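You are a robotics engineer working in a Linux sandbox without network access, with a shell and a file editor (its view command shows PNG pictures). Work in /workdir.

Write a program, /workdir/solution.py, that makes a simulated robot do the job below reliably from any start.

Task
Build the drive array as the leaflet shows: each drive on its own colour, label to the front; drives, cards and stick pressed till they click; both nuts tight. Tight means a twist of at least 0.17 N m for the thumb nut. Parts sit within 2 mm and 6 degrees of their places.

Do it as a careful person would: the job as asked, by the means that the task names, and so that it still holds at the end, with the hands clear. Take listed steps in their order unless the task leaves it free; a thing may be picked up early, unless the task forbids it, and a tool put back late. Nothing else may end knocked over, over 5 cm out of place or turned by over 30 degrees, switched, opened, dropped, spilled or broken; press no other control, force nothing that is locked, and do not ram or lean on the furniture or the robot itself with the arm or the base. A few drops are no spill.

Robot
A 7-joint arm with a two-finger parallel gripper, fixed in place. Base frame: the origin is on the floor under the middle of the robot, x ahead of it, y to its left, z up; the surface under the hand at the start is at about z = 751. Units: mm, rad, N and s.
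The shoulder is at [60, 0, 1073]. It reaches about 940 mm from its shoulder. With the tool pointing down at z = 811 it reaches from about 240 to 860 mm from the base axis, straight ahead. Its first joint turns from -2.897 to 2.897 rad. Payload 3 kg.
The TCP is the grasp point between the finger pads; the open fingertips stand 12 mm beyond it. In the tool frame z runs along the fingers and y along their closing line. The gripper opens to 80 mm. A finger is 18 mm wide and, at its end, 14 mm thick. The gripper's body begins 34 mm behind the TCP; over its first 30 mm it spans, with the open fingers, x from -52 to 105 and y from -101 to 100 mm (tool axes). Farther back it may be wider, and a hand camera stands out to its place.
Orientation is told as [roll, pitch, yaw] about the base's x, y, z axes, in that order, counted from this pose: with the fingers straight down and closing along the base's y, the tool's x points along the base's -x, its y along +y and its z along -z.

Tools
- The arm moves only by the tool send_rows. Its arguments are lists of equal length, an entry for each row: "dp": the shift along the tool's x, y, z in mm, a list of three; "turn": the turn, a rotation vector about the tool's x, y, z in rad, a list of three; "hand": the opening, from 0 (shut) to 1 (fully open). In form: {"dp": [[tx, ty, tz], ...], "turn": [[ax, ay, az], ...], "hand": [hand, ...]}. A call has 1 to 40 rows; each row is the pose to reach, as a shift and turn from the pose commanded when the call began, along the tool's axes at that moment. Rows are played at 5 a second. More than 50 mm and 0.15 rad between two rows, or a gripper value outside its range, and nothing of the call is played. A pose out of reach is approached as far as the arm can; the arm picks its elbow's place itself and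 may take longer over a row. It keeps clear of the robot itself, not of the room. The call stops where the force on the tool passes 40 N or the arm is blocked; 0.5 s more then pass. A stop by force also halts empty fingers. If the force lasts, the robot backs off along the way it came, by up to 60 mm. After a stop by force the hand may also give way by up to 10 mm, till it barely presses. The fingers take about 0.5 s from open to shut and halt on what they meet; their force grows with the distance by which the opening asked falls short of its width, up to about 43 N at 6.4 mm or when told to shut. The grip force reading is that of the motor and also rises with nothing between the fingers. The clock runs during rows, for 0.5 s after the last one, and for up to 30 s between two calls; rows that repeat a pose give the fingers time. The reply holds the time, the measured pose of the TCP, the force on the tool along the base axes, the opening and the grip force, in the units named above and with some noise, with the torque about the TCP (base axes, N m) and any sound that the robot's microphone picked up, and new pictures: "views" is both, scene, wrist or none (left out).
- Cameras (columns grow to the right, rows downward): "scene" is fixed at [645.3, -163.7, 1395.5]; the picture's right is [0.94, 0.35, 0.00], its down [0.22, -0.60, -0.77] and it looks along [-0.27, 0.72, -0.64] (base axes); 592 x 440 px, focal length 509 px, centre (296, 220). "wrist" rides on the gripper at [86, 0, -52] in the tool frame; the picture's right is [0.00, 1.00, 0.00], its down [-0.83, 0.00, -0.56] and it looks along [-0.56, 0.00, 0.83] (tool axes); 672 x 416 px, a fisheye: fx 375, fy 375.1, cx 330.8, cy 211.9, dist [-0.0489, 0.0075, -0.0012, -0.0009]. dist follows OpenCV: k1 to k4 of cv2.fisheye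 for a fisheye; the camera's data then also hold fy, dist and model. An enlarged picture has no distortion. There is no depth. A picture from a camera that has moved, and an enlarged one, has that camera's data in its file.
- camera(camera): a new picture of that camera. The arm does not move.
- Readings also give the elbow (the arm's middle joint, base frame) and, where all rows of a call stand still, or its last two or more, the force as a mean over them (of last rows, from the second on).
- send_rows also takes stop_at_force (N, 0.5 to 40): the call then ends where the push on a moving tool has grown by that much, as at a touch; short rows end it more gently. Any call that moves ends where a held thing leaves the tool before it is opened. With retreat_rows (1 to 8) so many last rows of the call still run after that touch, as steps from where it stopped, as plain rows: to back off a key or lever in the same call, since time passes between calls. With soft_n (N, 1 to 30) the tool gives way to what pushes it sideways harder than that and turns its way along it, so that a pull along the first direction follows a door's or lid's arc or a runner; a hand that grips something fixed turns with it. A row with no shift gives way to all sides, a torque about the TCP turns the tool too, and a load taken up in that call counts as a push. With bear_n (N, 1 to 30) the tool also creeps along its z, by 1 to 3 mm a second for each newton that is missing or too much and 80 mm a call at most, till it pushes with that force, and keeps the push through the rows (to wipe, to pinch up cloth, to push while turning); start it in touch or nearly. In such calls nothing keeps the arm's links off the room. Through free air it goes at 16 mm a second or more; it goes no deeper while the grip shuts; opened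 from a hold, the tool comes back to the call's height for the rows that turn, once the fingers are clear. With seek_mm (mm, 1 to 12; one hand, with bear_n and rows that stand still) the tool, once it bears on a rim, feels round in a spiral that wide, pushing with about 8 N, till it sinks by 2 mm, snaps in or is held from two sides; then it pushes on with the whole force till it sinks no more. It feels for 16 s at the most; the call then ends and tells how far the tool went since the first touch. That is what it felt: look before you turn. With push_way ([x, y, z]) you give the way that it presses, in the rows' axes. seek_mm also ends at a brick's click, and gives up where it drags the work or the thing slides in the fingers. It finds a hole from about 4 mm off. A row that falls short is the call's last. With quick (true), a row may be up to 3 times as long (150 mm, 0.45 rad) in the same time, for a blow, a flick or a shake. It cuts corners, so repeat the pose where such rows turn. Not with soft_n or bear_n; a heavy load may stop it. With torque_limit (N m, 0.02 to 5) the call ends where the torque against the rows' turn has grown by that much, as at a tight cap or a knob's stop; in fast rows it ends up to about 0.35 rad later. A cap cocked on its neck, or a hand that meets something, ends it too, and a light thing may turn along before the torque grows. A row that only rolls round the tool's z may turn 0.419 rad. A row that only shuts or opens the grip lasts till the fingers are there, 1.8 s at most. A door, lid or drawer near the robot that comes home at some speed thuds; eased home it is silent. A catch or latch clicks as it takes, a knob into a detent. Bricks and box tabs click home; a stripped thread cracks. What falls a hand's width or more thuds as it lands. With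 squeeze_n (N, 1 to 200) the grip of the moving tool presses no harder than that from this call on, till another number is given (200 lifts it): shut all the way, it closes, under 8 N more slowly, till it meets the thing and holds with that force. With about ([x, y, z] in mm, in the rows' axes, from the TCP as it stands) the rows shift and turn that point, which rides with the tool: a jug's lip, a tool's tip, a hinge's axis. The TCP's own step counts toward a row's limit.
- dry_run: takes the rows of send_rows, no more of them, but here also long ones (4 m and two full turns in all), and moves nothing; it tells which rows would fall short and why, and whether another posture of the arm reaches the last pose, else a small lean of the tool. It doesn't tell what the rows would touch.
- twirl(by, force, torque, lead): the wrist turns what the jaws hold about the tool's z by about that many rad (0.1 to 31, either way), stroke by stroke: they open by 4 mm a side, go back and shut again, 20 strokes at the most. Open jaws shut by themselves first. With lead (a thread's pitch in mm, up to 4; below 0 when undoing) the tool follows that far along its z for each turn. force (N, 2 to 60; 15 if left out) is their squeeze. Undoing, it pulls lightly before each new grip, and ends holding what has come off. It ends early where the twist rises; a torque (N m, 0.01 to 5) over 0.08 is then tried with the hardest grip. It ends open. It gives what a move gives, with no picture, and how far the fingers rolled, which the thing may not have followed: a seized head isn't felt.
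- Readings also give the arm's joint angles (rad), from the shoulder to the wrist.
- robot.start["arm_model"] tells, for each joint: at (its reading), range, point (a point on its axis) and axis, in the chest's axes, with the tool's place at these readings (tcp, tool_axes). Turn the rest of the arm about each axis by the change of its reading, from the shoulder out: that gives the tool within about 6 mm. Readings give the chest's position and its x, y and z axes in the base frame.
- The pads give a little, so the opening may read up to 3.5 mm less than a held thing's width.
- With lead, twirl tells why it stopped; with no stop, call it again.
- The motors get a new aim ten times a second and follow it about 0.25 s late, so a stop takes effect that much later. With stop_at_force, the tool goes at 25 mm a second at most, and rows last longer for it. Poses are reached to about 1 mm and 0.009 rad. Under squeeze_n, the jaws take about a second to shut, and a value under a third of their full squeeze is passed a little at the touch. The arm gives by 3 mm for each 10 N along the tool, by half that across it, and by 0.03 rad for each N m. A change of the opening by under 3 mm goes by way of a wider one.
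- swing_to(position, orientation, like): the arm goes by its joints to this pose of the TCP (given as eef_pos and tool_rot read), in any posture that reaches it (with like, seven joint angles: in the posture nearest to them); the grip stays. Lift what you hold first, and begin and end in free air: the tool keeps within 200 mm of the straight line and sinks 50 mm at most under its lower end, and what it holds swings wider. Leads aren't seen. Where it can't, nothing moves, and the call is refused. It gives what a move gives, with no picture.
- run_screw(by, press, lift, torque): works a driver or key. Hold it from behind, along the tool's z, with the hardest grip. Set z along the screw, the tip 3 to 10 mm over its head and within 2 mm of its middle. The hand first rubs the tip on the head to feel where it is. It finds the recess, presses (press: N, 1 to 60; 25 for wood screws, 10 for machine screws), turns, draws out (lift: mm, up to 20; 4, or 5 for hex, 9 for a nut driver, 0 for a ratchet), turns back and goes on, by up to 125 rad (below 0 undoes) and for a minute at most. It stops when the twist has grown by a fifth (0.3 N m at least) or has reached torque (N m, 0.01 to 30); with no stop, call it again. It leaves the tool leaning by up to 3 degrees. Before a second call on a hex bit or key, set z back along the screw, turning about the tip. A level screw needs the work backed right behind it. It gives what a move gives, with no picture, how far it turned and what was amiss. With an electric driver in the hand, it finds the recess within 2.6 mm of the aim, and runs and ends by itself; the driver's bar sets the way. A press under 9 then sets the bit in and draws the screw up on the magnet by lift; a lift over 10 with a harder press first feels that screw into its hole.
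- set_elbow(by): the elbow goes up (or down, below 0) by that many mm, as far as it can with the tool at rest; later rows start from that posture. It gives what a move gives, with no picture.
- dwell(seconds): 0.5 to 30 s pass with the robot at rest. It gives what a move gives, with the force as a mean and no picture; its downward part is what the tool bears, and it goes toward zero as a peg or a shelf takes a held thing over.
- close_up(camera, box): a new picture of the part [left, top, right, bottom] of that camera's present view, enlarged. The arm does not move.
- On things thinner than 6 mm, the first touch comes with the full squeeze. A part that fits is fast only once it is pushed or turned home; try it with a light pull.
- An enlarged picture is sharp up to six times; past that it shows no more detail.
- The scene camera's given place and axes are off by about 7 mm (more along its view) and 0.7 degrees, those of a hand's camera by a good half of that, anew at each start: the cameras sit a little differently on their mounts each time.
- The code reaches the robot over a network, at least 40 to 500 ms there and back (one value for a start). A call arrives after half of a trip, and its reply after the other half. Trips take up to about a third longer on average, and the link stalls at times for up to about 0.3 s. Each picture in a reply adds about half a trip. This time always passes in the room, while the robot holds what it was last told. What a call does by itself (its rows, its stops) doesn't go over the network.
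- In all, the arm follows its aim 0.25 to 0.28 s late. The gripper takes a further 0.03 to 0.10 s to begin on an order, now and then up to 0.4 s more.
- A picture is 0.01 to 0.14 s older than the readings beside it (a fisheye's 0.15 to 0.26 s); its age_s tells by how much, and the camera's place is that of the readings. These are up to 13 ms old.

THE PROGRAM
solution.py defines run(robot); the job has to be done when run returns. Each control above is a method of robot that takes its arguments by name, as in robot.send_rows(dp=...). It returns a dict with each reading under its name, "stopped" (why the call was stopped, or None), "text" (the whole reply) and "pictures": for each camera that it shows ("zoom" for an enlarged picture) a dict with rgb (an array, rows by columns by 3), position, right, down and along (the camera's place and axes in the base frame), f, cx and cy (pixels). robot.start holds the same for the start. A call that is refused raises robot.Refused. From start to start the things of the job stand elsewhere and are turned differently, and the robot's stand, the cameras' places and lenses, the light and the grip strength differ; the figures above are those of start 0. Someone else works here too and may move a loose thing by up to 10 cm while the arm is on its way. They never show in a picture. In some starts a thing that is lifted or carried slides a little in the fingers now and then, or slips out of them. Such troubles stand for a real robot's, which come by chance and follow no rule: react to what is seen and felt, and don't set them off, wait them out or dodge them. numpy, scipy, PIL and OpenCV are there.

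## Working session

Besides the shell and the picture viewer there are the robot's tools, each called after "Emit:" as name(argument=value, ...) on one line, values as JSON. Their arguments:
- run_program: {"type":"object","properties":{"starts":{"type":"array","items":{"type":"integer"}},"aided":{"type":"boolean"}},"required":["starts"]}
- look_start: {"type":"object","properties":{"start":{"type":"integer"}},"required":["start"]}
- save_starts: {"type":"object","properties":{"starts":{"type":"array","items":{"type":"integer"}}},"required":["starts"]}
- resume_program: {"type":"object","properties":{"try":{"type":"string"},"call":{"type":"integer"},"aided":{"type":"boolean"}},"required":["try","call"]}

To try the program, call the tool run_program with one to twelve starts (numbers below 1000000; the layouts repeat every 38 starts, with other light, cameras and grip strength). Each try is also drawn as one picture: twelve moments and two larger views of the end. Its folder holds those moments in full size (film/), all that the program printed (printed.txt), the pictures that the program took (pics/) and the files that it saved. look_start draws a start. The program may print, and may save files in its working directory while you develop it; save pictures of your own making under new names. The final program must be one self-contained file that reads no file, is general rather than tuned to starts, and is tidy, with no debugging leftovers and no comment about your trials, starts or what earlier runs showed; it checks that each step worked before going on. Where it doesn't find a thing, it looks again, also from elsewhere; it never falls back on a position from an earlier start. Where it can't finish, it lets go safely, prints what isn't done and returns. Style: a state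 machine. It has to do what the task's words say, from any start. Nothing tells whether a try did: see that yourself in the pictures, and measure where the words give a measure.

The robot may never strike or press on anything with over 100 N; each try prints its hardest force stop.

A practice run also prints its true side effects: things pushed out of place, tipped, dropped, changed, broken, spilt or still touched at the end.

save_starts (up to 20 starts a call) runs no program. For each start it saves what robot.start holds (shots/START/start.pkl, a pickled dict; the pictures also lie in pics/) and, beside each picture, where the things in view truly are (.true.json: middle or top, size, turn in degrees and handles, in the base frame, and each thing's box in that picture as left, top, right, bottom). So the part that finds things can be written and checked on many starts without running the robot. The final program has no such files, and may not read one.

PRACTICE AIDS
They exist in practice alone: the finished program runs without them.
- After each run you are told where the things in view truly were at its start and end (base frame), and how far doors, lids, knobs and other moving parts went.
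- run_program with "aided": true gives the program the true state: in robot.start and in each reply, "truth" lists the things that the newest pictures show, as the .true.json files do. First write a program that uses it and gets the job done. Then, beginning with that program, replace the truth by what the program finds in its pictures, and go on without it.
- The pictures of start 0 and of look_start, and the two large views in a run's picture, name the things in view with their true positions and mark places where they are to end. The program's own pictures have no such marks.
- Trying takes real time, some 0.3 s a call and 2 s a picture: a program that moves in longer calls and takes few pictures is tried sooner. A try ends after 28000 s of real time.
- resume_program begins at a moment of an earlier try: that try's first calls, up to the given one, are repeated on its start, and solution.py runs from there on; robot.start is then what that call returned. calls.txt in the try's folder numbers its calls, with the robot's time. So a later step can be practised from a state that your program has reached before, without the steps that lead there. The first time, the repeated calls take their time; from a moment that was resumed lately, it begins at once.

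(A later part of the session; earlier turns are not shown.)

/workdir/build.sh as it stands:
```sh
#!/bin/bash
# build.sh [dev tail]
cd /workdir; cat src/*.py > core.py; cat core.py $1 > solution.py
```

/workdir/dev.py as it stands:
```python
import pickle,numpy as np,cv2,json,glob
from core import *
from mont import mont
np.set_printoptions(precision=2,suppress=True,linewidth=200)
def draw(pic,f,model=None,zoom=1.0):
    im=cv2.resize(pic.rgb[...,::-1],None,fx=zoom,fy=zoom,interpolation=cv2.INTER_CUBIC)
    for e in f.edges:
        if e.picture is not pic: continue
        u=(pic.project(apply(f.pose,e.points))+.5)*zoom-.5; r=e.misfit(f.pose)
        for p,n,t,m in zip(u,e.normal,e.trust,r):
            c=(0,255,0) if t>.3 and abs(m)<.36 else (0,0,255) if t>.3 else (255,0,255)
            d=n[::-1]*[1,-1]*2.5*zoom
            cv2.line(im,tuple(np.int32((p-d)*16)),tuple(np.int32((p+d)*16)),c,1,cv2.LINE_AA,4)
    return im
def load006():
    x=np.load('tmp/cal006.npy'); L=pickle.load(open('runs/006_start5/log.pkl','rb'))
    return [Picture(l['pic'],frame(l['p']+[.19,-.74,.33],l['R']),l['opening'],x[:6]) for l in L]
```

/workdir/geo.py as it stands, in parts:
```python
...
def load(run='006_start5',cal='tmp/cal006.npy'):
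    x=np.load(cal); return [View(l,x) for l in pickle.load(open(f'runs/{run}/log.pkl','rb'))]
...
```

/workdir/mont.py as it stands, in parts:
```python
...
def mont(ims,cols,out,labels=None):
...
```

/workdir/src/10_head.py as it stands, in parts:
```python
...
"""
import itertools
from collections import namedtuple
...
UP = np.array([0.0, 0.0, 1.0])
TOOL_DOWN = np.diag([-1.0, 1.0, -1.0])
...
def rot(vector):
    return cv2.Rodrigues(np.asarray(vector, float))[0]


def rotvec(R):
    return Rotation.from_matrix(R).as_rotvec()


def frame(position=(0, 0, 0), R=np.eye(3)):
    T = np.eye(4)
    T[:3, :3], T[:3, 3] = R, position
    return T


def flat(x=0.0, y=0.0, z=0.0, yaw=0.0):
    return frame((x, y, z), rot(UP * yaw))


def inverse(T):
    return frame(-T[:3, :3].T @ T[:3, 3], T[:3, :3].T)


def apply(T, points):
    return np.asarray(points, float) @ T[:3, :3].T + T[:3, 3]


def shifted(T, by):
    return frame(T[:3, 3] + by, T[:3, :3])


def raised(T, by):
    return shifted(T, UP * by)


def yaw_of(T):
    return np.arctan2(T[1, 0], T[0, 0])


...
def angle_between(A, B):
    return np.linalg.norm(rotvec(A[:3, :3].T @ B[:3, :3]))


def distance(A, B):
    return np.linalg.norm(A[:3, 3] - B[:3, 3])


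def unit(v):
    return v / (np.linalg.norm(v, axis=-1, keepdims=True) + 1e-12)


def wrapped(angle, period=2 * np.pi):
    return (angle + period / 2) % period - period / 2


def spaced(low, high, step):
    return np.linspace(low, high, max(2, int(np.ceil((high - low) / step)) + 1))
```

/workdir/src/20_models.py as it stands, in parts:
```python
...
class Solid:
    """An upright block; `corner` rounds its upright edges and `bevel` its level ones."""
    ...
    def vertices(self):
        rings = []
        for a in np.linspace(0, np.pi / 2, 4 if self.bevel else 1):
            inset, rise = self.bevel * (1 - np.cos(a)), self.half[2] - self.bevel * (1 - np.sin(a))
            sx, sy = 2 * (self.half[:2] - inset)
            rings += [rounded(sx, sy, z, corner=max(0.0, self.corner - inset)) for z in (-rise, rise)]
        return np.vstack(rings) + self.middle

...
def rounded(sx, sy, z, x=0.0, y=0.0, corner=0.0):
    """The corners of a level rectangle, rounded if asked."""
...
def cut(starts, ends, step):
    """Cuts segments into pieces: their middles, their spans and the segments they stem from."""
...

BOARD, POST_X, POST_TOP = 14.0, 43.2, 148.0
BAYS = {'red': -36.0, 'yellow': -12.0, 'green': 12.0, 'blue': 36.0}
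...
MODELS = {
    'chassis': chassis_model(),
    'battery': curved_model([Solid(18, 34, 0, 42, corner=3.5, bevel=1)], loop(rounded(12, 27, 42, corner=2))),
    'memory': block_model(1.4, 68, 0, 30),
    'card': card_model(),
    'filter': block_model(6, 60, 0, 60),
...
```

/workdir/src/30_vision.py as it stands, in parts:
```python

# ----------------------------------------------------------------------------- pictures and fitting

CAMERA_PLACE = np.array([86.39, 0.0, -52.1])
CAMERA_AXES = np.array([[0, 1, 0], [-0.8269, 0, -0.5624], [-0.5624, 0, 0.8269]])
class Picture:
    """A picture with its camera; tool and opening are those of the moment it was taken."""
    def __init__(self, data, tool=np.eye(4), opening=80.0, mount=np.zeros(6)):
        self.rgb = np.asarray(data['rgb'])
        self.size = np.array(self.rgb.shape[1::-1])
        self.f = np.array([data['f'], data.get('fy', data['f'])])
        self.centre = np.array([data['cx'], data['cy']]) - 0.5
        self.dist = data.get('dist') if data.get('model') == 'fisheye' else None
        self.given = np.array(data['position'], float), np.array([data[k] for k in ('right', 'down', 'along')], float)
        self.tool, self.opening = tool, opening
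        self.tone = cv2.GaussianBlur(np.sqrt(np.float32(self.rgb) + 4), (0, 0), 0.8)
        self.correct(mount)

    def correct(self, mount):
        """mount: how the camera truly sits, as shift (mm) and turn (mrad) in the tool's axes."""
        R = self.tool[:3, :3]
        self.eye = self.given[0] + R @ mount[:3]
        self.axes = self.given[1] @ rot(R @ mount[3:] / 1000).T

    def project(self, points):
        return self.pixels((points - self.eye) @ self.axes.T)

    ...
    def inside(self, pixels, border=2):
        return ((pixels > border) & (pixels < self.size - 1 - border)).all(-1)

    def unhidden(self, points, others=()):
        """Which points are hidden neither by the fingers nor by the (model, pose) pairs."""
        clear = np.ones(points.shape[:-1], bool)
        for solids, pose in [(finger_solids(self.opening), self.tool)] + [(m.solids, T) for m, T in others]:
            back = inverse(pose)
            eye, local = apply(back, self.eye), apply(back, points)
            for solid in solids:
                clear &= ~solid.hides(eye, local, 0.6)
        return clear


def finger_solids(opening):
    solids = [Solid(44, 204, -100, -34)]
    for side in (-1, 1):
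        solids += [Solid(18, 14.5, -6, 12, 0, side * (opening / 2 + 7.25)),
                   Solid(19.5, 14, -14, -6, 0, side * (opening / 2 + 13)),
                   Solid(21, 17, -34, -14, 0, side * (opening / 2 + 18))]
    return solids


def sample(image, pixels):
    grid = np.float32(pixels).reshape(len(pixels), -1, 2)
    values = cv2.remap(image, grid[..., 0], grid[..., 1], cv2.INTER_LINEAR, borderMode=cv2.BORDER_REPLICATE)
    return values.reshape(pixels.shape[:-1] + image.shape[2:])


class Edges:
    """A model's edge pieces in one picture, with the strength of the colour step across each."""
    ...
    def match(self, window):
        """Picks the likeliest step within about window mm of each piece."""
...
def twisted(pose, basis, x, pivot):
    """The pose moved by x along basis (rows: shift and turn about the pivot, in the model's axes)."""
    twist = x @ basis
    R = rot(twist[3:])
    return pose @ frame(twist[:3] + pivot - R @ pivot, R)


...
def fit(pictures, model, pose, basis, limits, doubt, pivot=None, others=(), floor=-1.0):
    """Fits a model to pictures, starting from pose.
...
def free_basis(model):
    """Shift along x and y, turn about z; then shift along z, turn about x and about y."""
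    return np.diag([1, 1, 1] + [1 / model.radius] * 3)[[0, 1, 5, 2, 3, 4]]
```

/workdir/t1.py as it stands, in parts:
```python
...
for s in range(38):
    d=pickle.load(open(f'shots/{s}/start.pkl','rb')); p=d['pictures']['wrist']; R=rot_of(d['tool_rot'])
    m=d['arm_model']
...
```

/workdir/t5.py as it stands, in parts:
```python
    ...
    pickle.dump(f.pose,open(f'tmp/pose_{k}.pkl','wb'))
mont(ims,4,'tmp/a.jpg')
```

```bash
cd /workdir && cat > src/35_finder.py <<'E'

# ----------------------------------------------------------------------------- finding things

PALETTE = {
    'mat': (172, 160, 132), 'board': (50, 86, 60), 'purple': (95, 55, 125), 'teal': (25, 85, 90),
    'crimson': (110, 32, 30), 'white': (200, 198, 185), 'orange': (215, 115, 45), 'black': (42, 42, 42),
    'steel': (135, 133, 125), 'brass': (190, 145, 55), 'red': (185, 55, 48), 'yellow': (215, 175, 45),
    'green': (55, 145, 70), 'blue': (55, 95, 185),
}


def shade(rgb):
    """Two measures of hue and one of brightness, all of which the light merely shifts."""
    r, g, b = np.moveaxis(np.log(np.float32(rgb) + 12), -1, 0)
    return np.stack([r - g, b - g, (r + g + b) / 3], -1)


def likeness(shades, colour):
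    """From 0 to 1; a colour may show paler or deeper, and darker or lighter, than it is."""
    aim = shade(PALETTE[colour])
    depth = np.linalg.norm(aim[:2])
    way = aim[:2] / (depth + 1e-3)
    d = shades - aim
    along, across = d[..., :2] @ way, d[..., :2] @ [way[1], -way[0]]
    slack = 0.05 + 0.3 * depth * (colour != 'mat'), 0.05 + 0.12 * depth
    return np.float32(np.exp(-0.5 * ((along / slack[0]) ** 2 + (across / slack[1]) ** 2 + (d[..., 2] / 0.45) ** 2)))


def balance(picture, points):
    """Sets the picture's colour cast from points that mostly lie on the bare mat."""
    pixels = picture.project(points)
    pixels = pixels[picture.inside(pixels) & picture.unhidden(points)]
    if len(pixels) > 12:
        picture.cast = np.median(shade(sample(picture.rgb, pixels)), axis=0) - shade(PALETTE['mat'])


# lines: middles and spans of level edge pieces; patches: (colour, points, weight); period: of its turn
Template = namedtuple('Template', 'lines patches period')


class Overview:
    """Pictures laid onto level planes above a patch of the table, to find things by template."""
    BINS = 8

    def __init__(self, pictures, place, size, step):
        self.pictures, self.place, self.step = pictures, place, step
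        x, y = np.meshgrid(*[np.arange(-s / 2, s / 2, step) for s in size])
        self.grid = np.stack([x, y, 0 * x], -1)
        self.maps = {}

    def views(self, z):
        points = apply(self.place, self.grid + UP * z)
        for picture in self.pictures:
            pixels = np.float32(picture.project(points))
            yield picture, pixels, picture.inside(pixels) & picture.past_fingers(pixels)

    def edge_maps(self, z):
        """For each direction, how clearly the pictures agree on an edge along it."""
        if z not in self.maps:
            total, count = 0, 0.5
            for picture, pixels, seen in self.views(z):
                tone = cv2.GaussianBlur(sample(picture.tone, pixels), (0, 0), 0.6)
                gx, gy = (cv2.Sobel(tone, cv2.CV_32F, *d) / 4 for d in ((1, 0), (0, 1)))
                xx, yy, xy = (cv2.blur(v.sum(-1), (3, 3)) for v in (gx * gx, gy * gy, gx * gy))
                size = np.sqrt(xx + yy)
                gain = seen / ((size + 0.6) * (size + 0.05))
                total = total + np.array([np.maximum(((yy - xx) * np.cos(a) - 2 * xy * np.sin(a)) * gain, 0)
                                          for a in np.arange(self.BINS) * 2 * np.pi / self.BINS], np.float32)
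                count = count + seen
            self.maps[z] = np.float32(total / count)
        return self.maps[z]

    def colour_map(self, z, colour):
        if (z, colour) not in self.maps:
            total, count = 0, 0.5
            for picture, pixels, seen in self.views(z):
                total = total + seen * likeness(shade(sample(picture.rgb, pixels)) - picture.cast, colour)
                count = count + seen
            self.maps[z, colour] = np.float32(total / count)
        return self.maps[z, colour]

    def summed(self, layers, points, yaw):
        """For each place, the mean of the layers at the points turned by yaw."""
        h, w = self.grid.shape[:2]
        total = np.zeros((h, w), np.float32)
        for layer, (x, y) in zip(layers, np.rint(apply(flat(yaw=yaw), points)[:, :2] / self.step).astype(int)):
            if abs(x) < w and abs(y) < h:
                total[max(0, -y):h - max(0, y), max(0, -x):w - max(0, x)] += \
                    layer[max(0, y):h - max(0, -y), max(0, x):w - max(0, -x)]
        return total / len(points)

    def find(self, template, count=3, apart=12.0):
        """The best matches as (score, pose), the best first."""
        points, spans = template.lines
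        heights = [4 * int(round(z / 4)) for z in points[:, 2]]
        slants = np.arctan2(spans[:, 1], spans[:, 0])
        radius = np.linalg.norm(points[:, :2], axis=1).max()
        best = turn = np.zeros(self.grid.shape[:2], np.float32)
        for yaw in spaced(0, template.period, 1.6 * self.step / radius)[:-1]:
            bins = np.rint((slants + yaw) / np.pi * self.BINS).astype(int) % self.BINS
            lines = self.summed([self.edge_maps(z)[k] for z, k in zip(heights, bins)], points, yaw)
            colours = sum(weight * self.summed([self.colour_map(p[0, 2], colour)] * len(p), p, yaw)
                          for colour, p, weight in template.patches)
            score = lines * (0.1 + np.maximum(colours, 0))
            best, turn = np.maximum(best, score), np.where(score > best, np.float32(yaw), turn)
        found = []
        for _ in range(count):
            k = np.unravel_index(best.argmax(), best.shape)
            found.append((float(best[k]), self.place @ flat(*self.grid[k][:2], 0, turn[k])))
            best[np.linalg.norm(self.grid - self.grid[k], axis=-1) < apart] = 0
        return found


def ring(figure, step):
    return cut(figure, np.roll(figure, -1, 0), step)[:2]


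def lattice(xs, ys, z):
    return np.array([(x, y, z) for x in xs for y in ys], float)


def chassis_template():
    patches = [('board', lattice(range(-110, 111, 44), (-55, 55), BOARD), 0.6)]
    patches += [(colour, lattice((-18, 0, 18), (y - 3.5, y + 3.5), 20), 0.15) for colour, y in BAYS.items()]
    return Template(ring(rounded(248, 130, BOARD), 20), patches, 2 * np.pi)


def mat_template():
    inner, outer = (ring(rounded(*MAT + 2 * d, 0), 70)[0] for d in (-25, 25))
    return Template(ring(rounded(*MAT, 0), 50), [('mat', inner, 1.0), ('mat', outer, -0.6)], np.pi)
E
python3 - <<'E'
import re
s=open('/workdir/src/30_vision.py').read()
s=s.replace("""        self.correct(mount)

    def correct""","""        self.cast = np.zeros(3, np.float32)
        self.correct(mount)

    def correct""")
s=s.replace("""def finger_solids(opening):""","""    def past_fingers(self, pixels):
        \"\"\"Which pixels the hand does not cover.\"\"\"
        free = np.ones(self.rgb.shape[:2], np.uint8)
        if np.linalg.norm(self.eye - self.tool[:3, 3]) < 150:
            for solid in finger_solids(self.opening)[1:]:
                outline = self.project(apply(self.tool, solid.middle + (solid.vertices() - solid.middle) * 1.25))
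                cv2.fillConvexPoly(free, cv2.convexHull(np.int32(np.clip(outline, -3000, 3000))), 0)
        return sample(free, pixels) > 0


def finger_solids(opening):""").replace("        return clear\n\n\n    def past","        return clear\n\n    def past")
open('/workdir/src/30_vision.py','w').write(s)
s=open('/workdir/src/20_models.py').read()
s=s.replace("BOARD, POST_X, POST_TOP = 14.0, 43.2, 148.0","TABLE, MAT = 752.0, np.array([820.0, 400.0])\nBOARD, POST_X, POST_TOP = 14.0, 43.2, 148.0")
open('/workdir/src/20_models.py','w').write(s)
E
./build.sh; cat > t6.py <<'E'
from dev import *
import time,sys
def tool_of(r): return frame(r['eef_pos'],Rotation.from_euler('xyz',r['tool_rot']).as_matrix()@TOOL_DOWN)
ims=[];mats={}
for i in range(38):
    s=pickle.load(open(f'shots/{i}/start.pkl','rb'))
    t=[x for x in json.load(open(f'shots/{i}/pics/000_scene.true.json'))['things'] if 'chassis' in x['name']][0]
    C=flat(*t['centre'][:2],752,np.radians(t['yaw']))
    P=[Picture(s['pictures'][c],tool_of(s)) for c in ('scene','wrist')]
    t0=time.time()
    f=[Overview([p],flat(450,0,TABLE),(900,1500),5).find(chassis_template(),2,100) for p in P]
    o=[(round(a[0][0],2),round(a[1][0],2),round(distance(a[0][1],C)),round(np.degrees(angle_between(a[0][1],C)))) for a in f]
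    G=max([a[0] for a in f],key=lambda a:a[0])[1]
    for p in P: balance(p,apply(G,ring(rounded(310,190,0),10)[0]))
    t1=time.time()
    m=Overview(P,flat(*G[:3,3]),(1300,1300),10).find(mat_template(),2,60)
    M=m[0][1]; mats[i]=M
    print(i,o,round(t1-t0,1),'mat',round(m[0][0],2),round(m[1][0],2),M[:2,3],round(np.degrees(yaw_of(M))),round(time.time()-t1,1))
    im=P[0].rgb[...,::-1].copy(); cv2.polylines(im,[np.int32(P[0].project(apply(M,rounded(*MAT,0))))],True,(0,0,255),2)
    ims.append(cv2.resize(im,None,fx=.4,fy=.4,interpolation=cv2.INTER_AREA))
mont(ims,8,'tmp/a.jpg',list(range(38))); pickle.dump(mats,open('tmp/mats.pkl','wb'))
E
python3 t6.py
```

```text
0 [(0.25, 0.08, 9, 3), (0.25, 0.09, 7, 4)] 0.7 mat 0.22 0.15 [375. 465.] 135 0.2
1 [(0.28, 0.06, 15, 2), (0.21, 0.05, 6, 1)] 0.7 mat 0.24 0.16 [310. 400.] 135 0.2
2 [(0.28, 0.1, 12, 0), (0.29, 0.08, 3, 0)] 0.7 mat 0.24 0.16 [610. 165.] 90 0.3
3 [(0.3, 0.07, 3, 3), (0.24, 0.06, 9, 3)] 0.8 mat 0.24 0.14 [310. 545.] 135 0.1
4 [(0.24, 0.07, 13, 0), (0.22, 0.06, 8, 0)] 0.7 mat 0.24 0.17 [350. 445.] 135 0.1
5 [(0.26, 0.08, 18, 1), (0.28, 0.07, 4, 3)] 0.7 mat 0.22 0.14 [440.  70.] 90 0.2
6 [(0.26, 0.08, 9, 3), (0.29, 0.08, 3, 3)] 0.8 mat 0.19 0.13 [455. 165.] 90 0.2
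7 [(0.25, 0.08, 4, 3), (0.29, 0.08, 6, 0)] 0.7 mat 0.28 0.17 [460.   5.] 90 0.1
8 [(0.21, 0.06, 1, 2), (0.31, 0.08, 12, 2)] 0.7 mat 0.19 0.15 [290. 430.] 135 0.1
9 [(0.29, 0.09, 20, 4), (0.2, 0.08, 5, 0)] 0.7 mat 0.26 0.18 [320. 410.] 135 0.1
10 [(0.23, 0.08, 25, 1), (0.25, 0.08, 6, 2)] 0.7 mat 0.28 0.18 [300. 430.] 135 0.1
11 [(0.28, 0.08, 3, 1), (0.3, 0.07, 9, 3)] 0.7 mat 0.26 0.18 [600. 220.] 92 0.1
12 [(0.28, 0.08, 16, 1), (0.23, 0.06, 13, 1)] 0.7 mat 0.2 0.15 [390. 410.] 135 0.1
13 [(0.24, 0.07, 21, 2), (0.06, 0.05, 318, 72)] 0.9 mat 0.22 0.14 [225. 475.] 135 0.2
14 [(0.19, 0.06, 5, 1), (0.07, 0.05, 74, 85)] 0.9 mat 0.28 0.17 [560. 220.] 90 0.2
15 [(0.27, 0.06, 20, 3), (0.24, 0.07, 4, 1)] 0.9 mat 0.21 0.16 [350. 430.] 135 0.2
16 [(0.25, 0.07, 8, 2), (0.26, 0.07, 8, 1)] 0.9 mat 0.26 0.17 [275. 515.] 135 0.2
17 [(0.26, 0.06, 21, 2), (0.14, 0.06, 21, 2)] 1.0 mat 0.2 0.12 [435.  75.] 90 0.2
18 [(0.26, 0.08, 5, 0), (0.15, 0.08, 7, 0)] 1.0 mat 0.28 0.16 [465. 150.] 90 0.2
19 [(0.23, 0.07, 16, 1), (0.15, 0.06, 2, 1)] 0.9 mat 0.19 0.14 [390. 470.] 137 0.2
20 [(0.27, 0.06, 24, 2), (0.17, 0.06, 15, 2)] 0.8 mat 0.24 0.16 [515. 100.] 90 0.2
21 [(0.16, 0.06, 5, 1), (0.08, 0.06, 0, 1)] 0.9 mat 0.25 0.18 [265. 450.] 135 0.2
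22 [(0.24, 0.08, 10, 2), (0.24, 0.08, 5, 2)] 0.9 mat 0.2 0.13 [315. 400.] 135 0.2
23 [(0.2, 0.05, 2, 1), (0.27, 0.06, 10, 2)] 0.9 mat 0.25 0.17 [ 440. -285.] 45 0.2
24 [(0.26, 0.07, 10, 1), (0.06, 0.06, 7, 1)] 0.9 mat 0.25 0.18 [350. 500.] 135 0.2
25 [(0.27, 0.07, 6, 2), (0.23, 0.07, 5, 2)] 0.8 mat 0.2 0.13 [460.  85.] 90 0.2
26 [(0.27, 0.09, 17, 0), (0.28, 0.06, 4, 0)] 0.9 mat 0.25 0.16 [270. 505.] 137 0.2
27 [(0.25, 0.08, 15, 0), (0.31, 0.07, 4, 4)] 0.9 mat 0.25 0.17 [550. 220.] 90 0.2
28 [(0.24, 0.07, 13, 1), (0.23, 0.07, 4, 1)] 1.0 mat 0.24 0.13 [315. 400.] 135 0.2
29 [(0.27, 0.06, 7, 5), (0.27, 0.06, 6, 1)] 0.9 mat 0.18 0.14 [370. 425.] 135 0.2
30 [(0.23, 0.08, 20, 1), (0.24, 0.07, 5, 1)] 0.9 mat 0.22 0.14 [390. 405.] 135 0.2
31 [(0.24, 0.07, 9, 1), (0.17, 0.07, 6, 3)] 0.9 mat 0.26 0.18 [400. 395.] 135 0.2
32 [(0.23, 0.07, 3, 2), (0.28, 0.07, 2, 2)] 0.7 mat 0.26 0.17 [455.  55.] 90 0.1
33 [(0.26, 0.07, 4, 1), (0.28, 0.05, 1, 2)] 0.7 mat 0.23 0.18 [390. 545.] 135 0.1
34 [(0.25, 0.06, 7, 1), (0.26, 0.09, 11, 1)] 0.7 mat 0.22 0.16 [205. 505.] 135 0.2
35 [(0.28, 0.06, 1, 0), (0.2, 0.06, 1, 0)] 0.8 mat 0.27 0.19 [280. 425.] 135 0.2
36 [(0.23, 0.09, 23, 0), (0.28, 0.08, 13, 4)] 0.9 mat 0.25 0.18 [390. 465.] 135 0.2
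37 [(0.24, 0.08, 15, 2), (0.07, 0.06, 184, 173)] 0.9 mat 0.28 0.18 [235. 465.] 135 0.2
```

```bash
cd /workdir && cat > src/40_arm.py <<'E'

# ----------------------------------------------------------------------------- the arm

Posture = namedtuple('Posture', 'joints slack balls')


class Chain:
    """The arm's joints, with the elbow at its top."""
    UPPER, FORE, KNEE, WRIST, HAND = 316.0, 384.0, 82.5, 88.0, 207.0
    RADII = np.array([46, 46, 52, 46, 58, 58, 45, 62, 62])
    BOUNDS = np.array([[-2.8, 2.8], [-1.6, 1.6], [0.78, 3.0], [-1.3, 1.3], [0.12, 3.0], [-3.55, 1.98]])

    def __init__(self, start):
        self.shoulder = np.add(start['chest position'], start['arm_model']['point'][0])

    def solve(self, tools):
        """For tool poses: joints 1, 2 and 4 to 7, how far they are from their bounds, balls on the arm."""
        z, tcp = tools[..., :3, 2], tools[..., :3, 3]
        hub = tcp - self.HAND * z - self.shoulder
        axis = unit(np.cross(UP, hub))
        a, b = np.hypot(self.UPPER, self.KNEE), np.hypot(self.FORE, self.KNEE)
        bend_a, bend_b = np.arctan2(self.KNEE, self.UPPER), np.arctan2(self.KNEE, self.FORE)
        for _ in range(10):
            wrist = hub - self.WRIST * unit(np.cross(z, axis))
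            out, d = unit(wrist * [1, 1, 0]), np.linalg.norm(wrist, axis=-1)
            q2 = (np.arccos(wrist[..., 2] / d) - bend_a
                  - np.arccos(np.clip((a * a + d * d - b * b) / (2 * a * d), -1, 1)))
            q4 = np.pi + bend_a + bend_b - np.arccos(np.clip((a * a + b * b - d * d) / (2 * a * b), -1, 1))
            fore = out * np.sin(q2 + q4)[..., None] + UP * np.cos(q2 + q4)[..., None]
            axis = unit(axis + 2 * unit(np.cross(fore, z)))

        def turn(u, v, about):
            return np.arctan2((np.cross(u, v) * about).sum(-1), (u * v).sum(-1))

        joints = np.stack([np.arctan2(out[..., 1], out[..., 0]), q2, q4, turn(np.cross(UP, out), axis, fore),
                           turn(fore, z, axis), wrapped(turn(axis, tools[..., :3, 1], z) + 0.785) - 0.785], -1)
        slack = np.minimum(joints - self.BOUNDS[:, 0], self.BOUNDS[:, 1] - joints).min(-1)
        wrist = wrist + self.shoulder
        balls = [tcp - k * z for k in (120, 160, 207, 235)]
        balls += [wrist - back * fore + side * axis for back, side in ((0, 0), (0, 75), (100, 85), (200, 30), (280, 0))]
        return Posture(joints, slack, np.stack(balls, -2))

    def tool(self, joints):
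        q1, q2, q4, q5, q6, q7 = joints
        upper = rot(UP * q1) @ rot([0, q2, 0])
        fore = upper @ rot([0, q4, 0])
        hand = fore @ rot(UP * q5) @ rot([0, q6, 0])
        tcp = upper @ [self.KNEE, 0, self.UPPER] + fore @ [-self.KNEE, 0, self.FORE] + hand @ [-self.WRIST, 0, self.HAND]
        return frame(self.shoulder + tcp, hand @ rot(UP * q7))

    def sweep(self, start, goal):
        """Tool poses on the way from one set of joints to another."""
        count = int(np.abs(goal - start).max() / 0.04) + 2
        return [self.tool(q) for q in np.linspace(start, goal, count)]


def between(A, B, share):
    turn = rot(share * rotvec(A[:3, :3].T @ B[:3, :3]))
    return frame(A[:3, 3] + share * (B[:3, 3] - A[:3, 3]), A[:3, :3] @ turn)


def line(A, B, step=15.0):
    count = int(np.ceil(max(distance(A, B) / step, angle_between(A, B) / 0.045, 1e-6)))
    return [between(A, B, (k + 1) / count) for k in range(count)]


class Arm:
    """Keeps the commanded and the measured pose, and takes the hand camera's pictures."""

    def __init__(self, robot):
        self.robot, self.chain = robot, Chain(robot.start)
        self.fisheye = robot.start['pictures']['wrist']
        self.mount, self.bias, self.lag = np.zeros(6), np.zeros(3), np.zeros(3)
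        self.cast, self.heard = np.zeros(3, np.float32), ''
        self.aim, self.grip = None, robot.start['opening']
        self.note(robot.start)

    def note(self, reply, aim=None):
        """Takes in the readings; after a stop the commanded pose is the measured one."""
        self.read = frame(reply['eef_pos'], Rotation.from_euler('xyz', reply['tool_rot']).as_matrix() @ TOOL_DOWN)
        self.opening, self.swivel = reply['opening'], reply['joint angles'][2]
        self.force = np.array(reply.get('mean force', reply['contact_force']), float)
        self.heard += reply['text']
        self.stopped = reply['stopped'] or next((k for k in reply if k.startswith('out of reach')), None)
        self.aim = self.read if self.stopped or aim is None else aim
        return reply

    @property
    def pose(self):
        """The tool's pose as the hand camera's data have it."""
        return shifted(self.read, self.bias)

    @property
    def goal(self):
        """Where the present command is expected to put the tool."""
        return shifted(self.aim, self.lag)

    def rows(self, poses, **options):
        """Plays one row for each pose; tells whether all of them were reached."""
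        for first in range(0, len(poses), 40):
            aims = [shifted(T, -self.lag) for T in poses[first:first + 40]]
            steps = [inverse(self.aim) @ T for T in aims]
            self.note(self.robot.send_rows(dp=[T[:3, 3].tolist() for T in steps],
                                           turn=[rotvec(T[:3, :3]).tolist() for T in steps],
                                           hand=[self.grip / 80] * len(steps), **options), aims[-1])
            if self.stopped:
                return False
        return True

    def follow(self, path, **options):
        """Goes along closely spaced poses in as few rows as the limits allow."""
        poses = [self.goal]
        for T, after in zip(path, path[1:]):
            if distance(poses[-1], after) > 46 or angle_between(poses[-1], after) > 0.14 or T is after:
                poses.append(T)
        return self.rows(poses[1:] + [path[-1]] * 2, **options)

    def set_grip(self, opening, **options):
        self.grip = float(np.clip(opening, 0, 80))
        return self.rows([self.goal] * 3, **options)

    def raise_elbow(self):
        if abs(self.swivel) > 0.15:
            self.note(self.robot.set_elbow(by=200))

    def picture(self, points=None):
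        """A picture of the hand camera, enlarged round the points if some are given."""
        if points is None:
            data = self.robot.camera(camera='wrist')['pictures']['wrist']
        else:
            lens = self.lens(self.pose)
            pixels = np.clip(lens.project(points), 0, lens.size)
            half = np.clip(np.ptp(pixels, axis=0).max() / 2, 50, 200)
            middle = np.clip((pixels.min(0) + pixels.max(0)) / 2, half, lens.size - half)
            box = [int(v) for v in np.r_[middle - half, middle + half]]
            data = self.robot.close_up(camera='wrist', box=box)['pictures']['zoom']
        tool = shifted(self.read, data['position'] - apply(self.read, CAMERA_PLACE))
        self.bias += 0.3 * (tool[:3, 3] - self.pose[:3, 3])
        picture = Picture(data, tool, self.opening, self.mount)
        picture.cast = self.cast
        return picture

    def lens(self, tool):
        """The hand camera as it would stand with the tool there; its picture is of no use."""
        axes = dict(zip(('right', 'down', 'along'), CAMERA_AXES @ tool[:3, :3].T))
        return Picture({**self.fisheye, **axes, 'position': apply(tool, CAMERA_PLACE)}, tool, self.opening, self.mount)
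E
cat > src/50_room.py <<'E'

# ----------------------------------------------------------------------------- room for the hand

def skin(solid, step):
    """Points on a block's faces."""
    grid = np.array(list(itertools.product(*[spaced(-h, h, step) for h in solid.half])))
    return grid[(np.abs(grid) > solid.half - 1e-6).any(1)] + solid.middle


FINGER_SKIN = np.vstack([skin(s, 3) for s in finger_solids(0)[1:]])
BODY_SKIN = np.vstack([skin(Solid(42, 204, -50, -34), 4), skin(Solid(52, 206, -75, -50), 5),
                       skin(Solid(64, 208, -126, -75), 6), skin(Solid(24, 32, -81, -45, -40), 4),
                       skin(Solid(31, 27, -79, -45, 91), 4), skin(Solid(50, 14, -98, -68, 56), 5),
                       skin(Solid(70, 68, -152, -113, 0, -58), 10)])
HAND_CORNERS = np.vstack([s.vertices() for s in (
    Solid(20, 110, -34, 12), Solid(44, 204, -50, -34), Solid(64, 208, -126, -75), Solid(158, 32, -81, -45, 27))])


def hand_skin(opening):
    return np.vstack([FINGER_SKIN + np.sign(FINGER_SKIN) * [0, opening / 2, 0], BODY_SKIN])


def placed(tools, points):
    return np.einsum('...ij,nj->...ni', tools[..., :3, :3], points) + tools[..., None, :3, 3]


class Room:
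    """The mat (x to the wall at its left end, y to the robot), and the ways above it."""
    ABOVE_ALL = POST_TOP + 25

    def __init__(self, chain, mat):
        self.chain, self.mat = chain, mat

    @property
    def table(self):
        return self.mat[2, 3]

    def wall_gap(self, points):
        """Distance from the wall beside the mat and from the leaflet that leans behind it."""
        x, y, z = np.moveaxis(apply(inverse(self.mat), points), -1, 0)
        return np.minimum(MAT[0] / 2 + 15 - x, 0.95 * (y + MAT[1] / 2 + 30) + 0.3 * z)

    def margin(self, tools, outline=HAND_CORNERS):
        """The arm's posture for tool poses, and its distance from wall and leaflet."""
        posture = self.chain.solve(tools)
        gap = np.minimum((self.wall_gap(posture.balls) - self.chain.RADII).min(-1),
                         self.wall_gap(placed(tools, outline)).min(-1))
        return posture, gap

    def aloft(self, tool, outline=HAND_CORNERS):
        """The pose raised till the hand and its load are above everything on the table."""
        return raised(tool, max(0.0, self.table + self.ABOVE_ALL - apply(tool, outline)[:, 2].min()))

    def route(self, start, goal, outline=HAND_CORNERS):
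        """Poses from start to goal: up, across and down, by a detour where the wall asks for it."""
        if distance(start, goal) < 1 or (np.linalg.norm((goal - start)[:2, 3]) < 15
                                         and angle_between(start, goal) < 0.15):
            return line(start, goal)
        ends = [self.aloft(T, outline) for T in (start, goal)]
        first, last = (self.chain.solve(T).joints for T in ends)
        middle = self.chain.solve(frame(self.mat[:3, 3] + UP * 330, TOOL_DOWN)).joints
        ways = [[first, last]]
        for share in (0.4, 1.0):
            a, b = (np.r_[(q + share * (middle - q))[:5], q[5]] for q in (first, last))
            ways += [[first, a, last], [first, b, last], [first, a, b, last]]
        best, best_gap = None, -np.inf
        for way in ways:
            legs = [[self.aloft(T, outline) for T in self.chain.sweep(a, b)] for a, b in zip(way, way[1:])]
            across = [T for leg in legs for T in leg]
            gaps = self.margin(np.array(across), outline)[1]
            gap = min(gaps.min() - min(gaps[0], gaps[-1], 30) + 1, 0)
            if gap > best_gap:
                best, best_gap = across, gap
            if gap == 0:
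                break
        path = [start]
        for T in [ends[0]] * 2 + best + [ends[1]] * 2 + [goal]:
            path += [T] if T is path[-1] else line(path[-1], T)[:-1] + [T]
        return path[1:]

    def viewpoints(self, target, distances, spare=30):
        """Free tool poses above everything from which the hand camera looks at the target."""
        out = unit((target - self.chain.shoulder) * [1, 1, 0])
        turns = [rot(np.cross(out, UP) * lean) @ rot(UP * yaw) @ rot([0, pitch, 0]) @ TOOL_DOWN
                 for lean in (0, 0.3) for pitch in (0, 0.3, 0.6) for yaw in np.arange(24) * np.pi / 12]
        tools = np.array([frame(target - R @ (CAMERA_PLACE + d * CAMERA_AXES[2]), R) for R in turns for d in distances])
        posture, gap = self.margin(tools)
        free = ((posture.slack > 0.05) & (gap > spare)
                & (placed(tools, HAND_CORNERS)[..., 2].min(1) > self.table + self.ABOVE_ALL))
        return tools[free], posture.joints[free]
E
cat >> src/30_vision.py <<'E'


def calibrate(pictures, model, fits):
    """How the hand camera sits (see Picture.correct) and where the model is, from several views."""
    basis, start = free_basis(model), fits[0].pose
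    start = flat(*start[:3, 3], yaw_of(start))
    doubt = np.array([4, 4, 4, 10, 10, 10, 20, 20, 20, 20, 0.15, 0.15])
    sets = [e for f in fits for e in f.edges]

    def posed(x):
        for picture in pictures:
            picture.correct(x[:6])
        return twisted(start, basis, x[6:], np.zeros(3))

    def misfit(x):
        pose = posed(x)
        return np.concatenate([e.misfit(pose) * np.sqrt(e.weight * e.trust) for e in sets] + [0.2 * x / doubt])

    x = np.zeros(12)
    for window, loss, scale in ((0.6, 'soft_l1', 0.5), (0.4, 'cauchy', 0.2), (0.3, 'cauchy', 0.15)):
        x = least_squares(misfit, x, loss=loss, f_scale=scale, diff_step=None, x_scale=doubt).x
        pose = posed(x)
        sets = [e for e in (Edges(p, model, pose, 3 * window) for p in pictures) if len(e.points)]
        for e in sets:
            e.match(window)
    return x[:6], pose, np.median(np.abs(np.concatenate([e.misfit(pose)[e.trust > 0.5] for e in sets])))
E
python3 - <<'E'
s=open('/workdir/src/30_vision.py').read()
s=s.replace("""        self.tone = cv2.GaussianBlur(np.sqrt(np.float32(self.rgb) + 4), (0, 0), 0.8)
""","").replace("""    def correct(self, mount):""","""    @functools.cached_property
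    def tone(self):
        return cv2.GaussianBlur(np.sqrt(np.float32(self.rgb) + 4), (0, 0), 0.8)

    def correct(self, mount):""").replace(", diff_step=None","")
open('/workdir/src/30_vision.py','w').write(s)
s=open('/workdir/src/10_head.py').read()
s=s.replace("import itertools","import functools\nimport itertools")
open('/workdir/src/10_head.py','w').write(s)
E
./build.sh; cat > t7.py <<'E'
from dev import *
import time
s=pickle.load(open('shots/0/start.pkl','rb')); ch=Chain(s)
L=pickle.load(open('runs/006_start5/log.pkl','rb'))
for i in (0,3,7,20):
    s=pickle.load(open(f'shots/{i}/start.pkl','rb'))
    T=frame(s['eef_pos'],Rotation.from_euler('xyz',s['tool_rot']).as_matrix()@TOOL_DOWN)
    p=ch.solve(T); print(p.joints,s['joint angles'],distance(ch.tool(p.joints),T),angle_between(ch.tool(p.joints),T))
rng=np.random.default_rng(0); Q=rng.uniform(ch.BOUNDS[:,0],ch.BOUNDS[:,1],(3000,6)); Q[:,1]=rng.uniform(-.6,1.2,3000)
T=np.array([ch.tool(q) for q in Q]); ok=(T[:,2,2]<-.6)&(T[:,2,3]>760)&(T[:,2,3]<1200)&(np.hypot(T[:,0,3]-60,T[:,1,3])>230)
p=ch.solve(T[ok]); e=np.abs(p.joints-Q[ok]).max(1); print(ok.sum(),np.percentile(e,[50,90,99,100]))
e2=np.array([distance(ch.tool(q),t) for q,t in zip(p.joints,T[ok])]); print(np.percentile(e2[p.slack>0],[50,90,99,100]),(p.slack>0).mean())
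P=load006(); m=MODELS['chassis']; t=time.time()
P=[P[i] for i in (0,3,6,9,14,20,26)]
for p in P: p.correct(np.zeros(6))
F=[fit([p],m,flat(546,-2,752,np.radians(2)),free_basis(m),[10,10,8],[4,4,4,4,2,2],pivot=UP*20) for p in P]; print([round(f.quality,2) for f in F],time.time()-t)
print(calibrate(P,m,F),time.time()-t)
E
python3 t7.py
```

```text
[ 1.23 -0.52  2.65  0.    1.02  1.23] [1.23, -0.524, 0.003, 2.648, 0.002, 1.016, 1.232] 1.200435706488621e-10 1.5108480147191279e-13
[ 1.07 -0.48  2.76 -0.    0.87  1.07] [1.061, -0.48, 0.014, 2.756, 0.009, 0.866, 1.068] 1.2338605192712934e-10 1.6642693593084005e-13
[-0.22 -0.25  2.43  0.    0.96 -0.22] [0.026, -0.257, -0.243, 2.424, -0.073, 0.967, -0.168] 1.2147411013402562e-10 1.5752909550711872e-13
[ 0.83 -0.02  2.25  0.    0.91  0.83] [0.82, -0.021, 0.007, 2.253, 0.0, 0.909, 0.827] 1.224139093523258e-10 1.6257750831208314e-13
563 [0.   0.   0.   0.07]
[ 0.    0.    0.5  14.31] 1.0
[np.float64(0.99), np.float64(0.99), np.float64(0.97), np.float64(0.99), np.float64(0.99), np.float64(0.98), np.float64(0.99)] 0.8128230571746826
(array([-0.62, -2.1 , -2.89, -4.15, -3.75, -8.87]), array([[  1.  ,  -0.08,   0.  , 541.85],
       [  0.08,   1.  ,  -0.  ,  -6.57],
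       [ -0.  ,   0.  ,   1.  , 752.19],
       [  0.  ,   0.  ,   0.  ,   1.  ]]), np.float64(0.0974480700092722)) 1.0607631206512451
```

```bash
cd /workdir && cat > tail_survey.py <<'E'

import pickle, time
np.set_printoptions(precision=2, suppress=True, linewidth=200)
def run(robot):
    t0=time.time()
    arm=Arm(robot)
    P=[Picture(robot.start['pictures'][c],arm.pose) for c in ('scene','wrist')]
    C=max((Overview([p],flat(450,0,TABLE),(900,1500),5).find(chassis_template(),1)[0] for p in P),key=lambda f:f[0])[1]
    for p in P: balance(p,apply(C,ring(rounded(310,190,0),10)[0]))
    arm.cast=P[1].cast
    M=Overview(P,flat(*C[:3,3]),(1300,1300),10).find(mat_template(),1)[0][1]
    room=Room(arm.chain,M); model=MODELS['chassis']
    log=dict(cal=[],survey=[],mat=M,truth={})
    def go(T):
        ok=arm.follow(room.route(arm.goal,T))
        q=arm.chain.solve(T).joints
        print('go',ok,arm.stopped,'t',round(time.time()-t0),arm.heard.split('t: ')[-1][:0],'err',arm.pose[:3,3]-T[:3,3],round(np.degrees(angle_between(arm.pose,T)),2),'q',q,'swivel',arm.swivel)
        if abs(arm.swivel)>.15: arm.raise_elbow(); print('  elbow',arm.swivel,distance(arm.pose,T))
    pics=[];fits=[]
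    rolls=np.linspace(1.5,-3.0,6)
    for k,roll in enumerate(rolls):
        tools,joints=room.viewpoints(apply(C,UP*20),(270,310,350))
        lean=np.arccos(-tools[:,2,2])
        cost=np.abs(joints[:,5]-roll)+np.abs(lean-0.6*(k%2))*2+0.3*np.abs(joints[:,3])+(tools[:,2,3]-TABLE)/500
        go(tools[cost.argmin()])
        p=arm.picture(apply(C,rounded(260,140,20)))
        if k==0: C=Overview([p],C,(340,340),3).find(chassis_template(),1)[0][1]
        f=fit([p],model,C,free_basis(model),[12,12,8],[4,4,4,4,2,2],pivot=UP*20); print('  fit',round(f.quality,2),f.pose[:3,3],np.degrees(yaw_of(f.pose)))
        if k==0: C=flat(*f.pose[:2,3],TABLE,yaw_of(f.pose))
        pics.append(p); fits.append(f)
    arm.mount,C,res=calibrate(pics,model,fits); print('CAL',arm.mount,C[:3,3],np.degrees(rotvec(C[:3,:3])),res,'bias',arm.bias)
    log['cal']=pics; log['chassis']=C; log['mount']=arm.mount
    for x,y in ((-300,0),(-150,90),(-100,-90),(50,90),(150,-90),(300,90),(330,-90)):
        tools,joints=room.viewpoints(apply(M,(x,y,0)),(340,380))
        now=arm.chain.solve(arm.goal).joints
        down=-(tools[:,:3,:3]@CAMERA_AXES[2])[:,2]
        cost=np.arccos(np.clip(down,-1,1))+0.5*np.abs(tools[:,:3,1]@M[:3,1])+0.08*np.abs(joints-now).max(1)+0.1*np.abs(joints[:,3])
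        go(tools[cost.argmin()]); log['survey'].append(arm.picture())
    log['scene']=robot.camera(camera='scene')['pictures']['scene']
    for k in ('cal','survey'):
        log[k]=[{a:b for a,b in vars(p).items() if a!='tone'} for p in log[k]]
    pickle.dump(log,open('log.pkl','wb')); print('done',time.time()-t0)
E
./build.sh tail_survey.py
```

```text
(no output)
```

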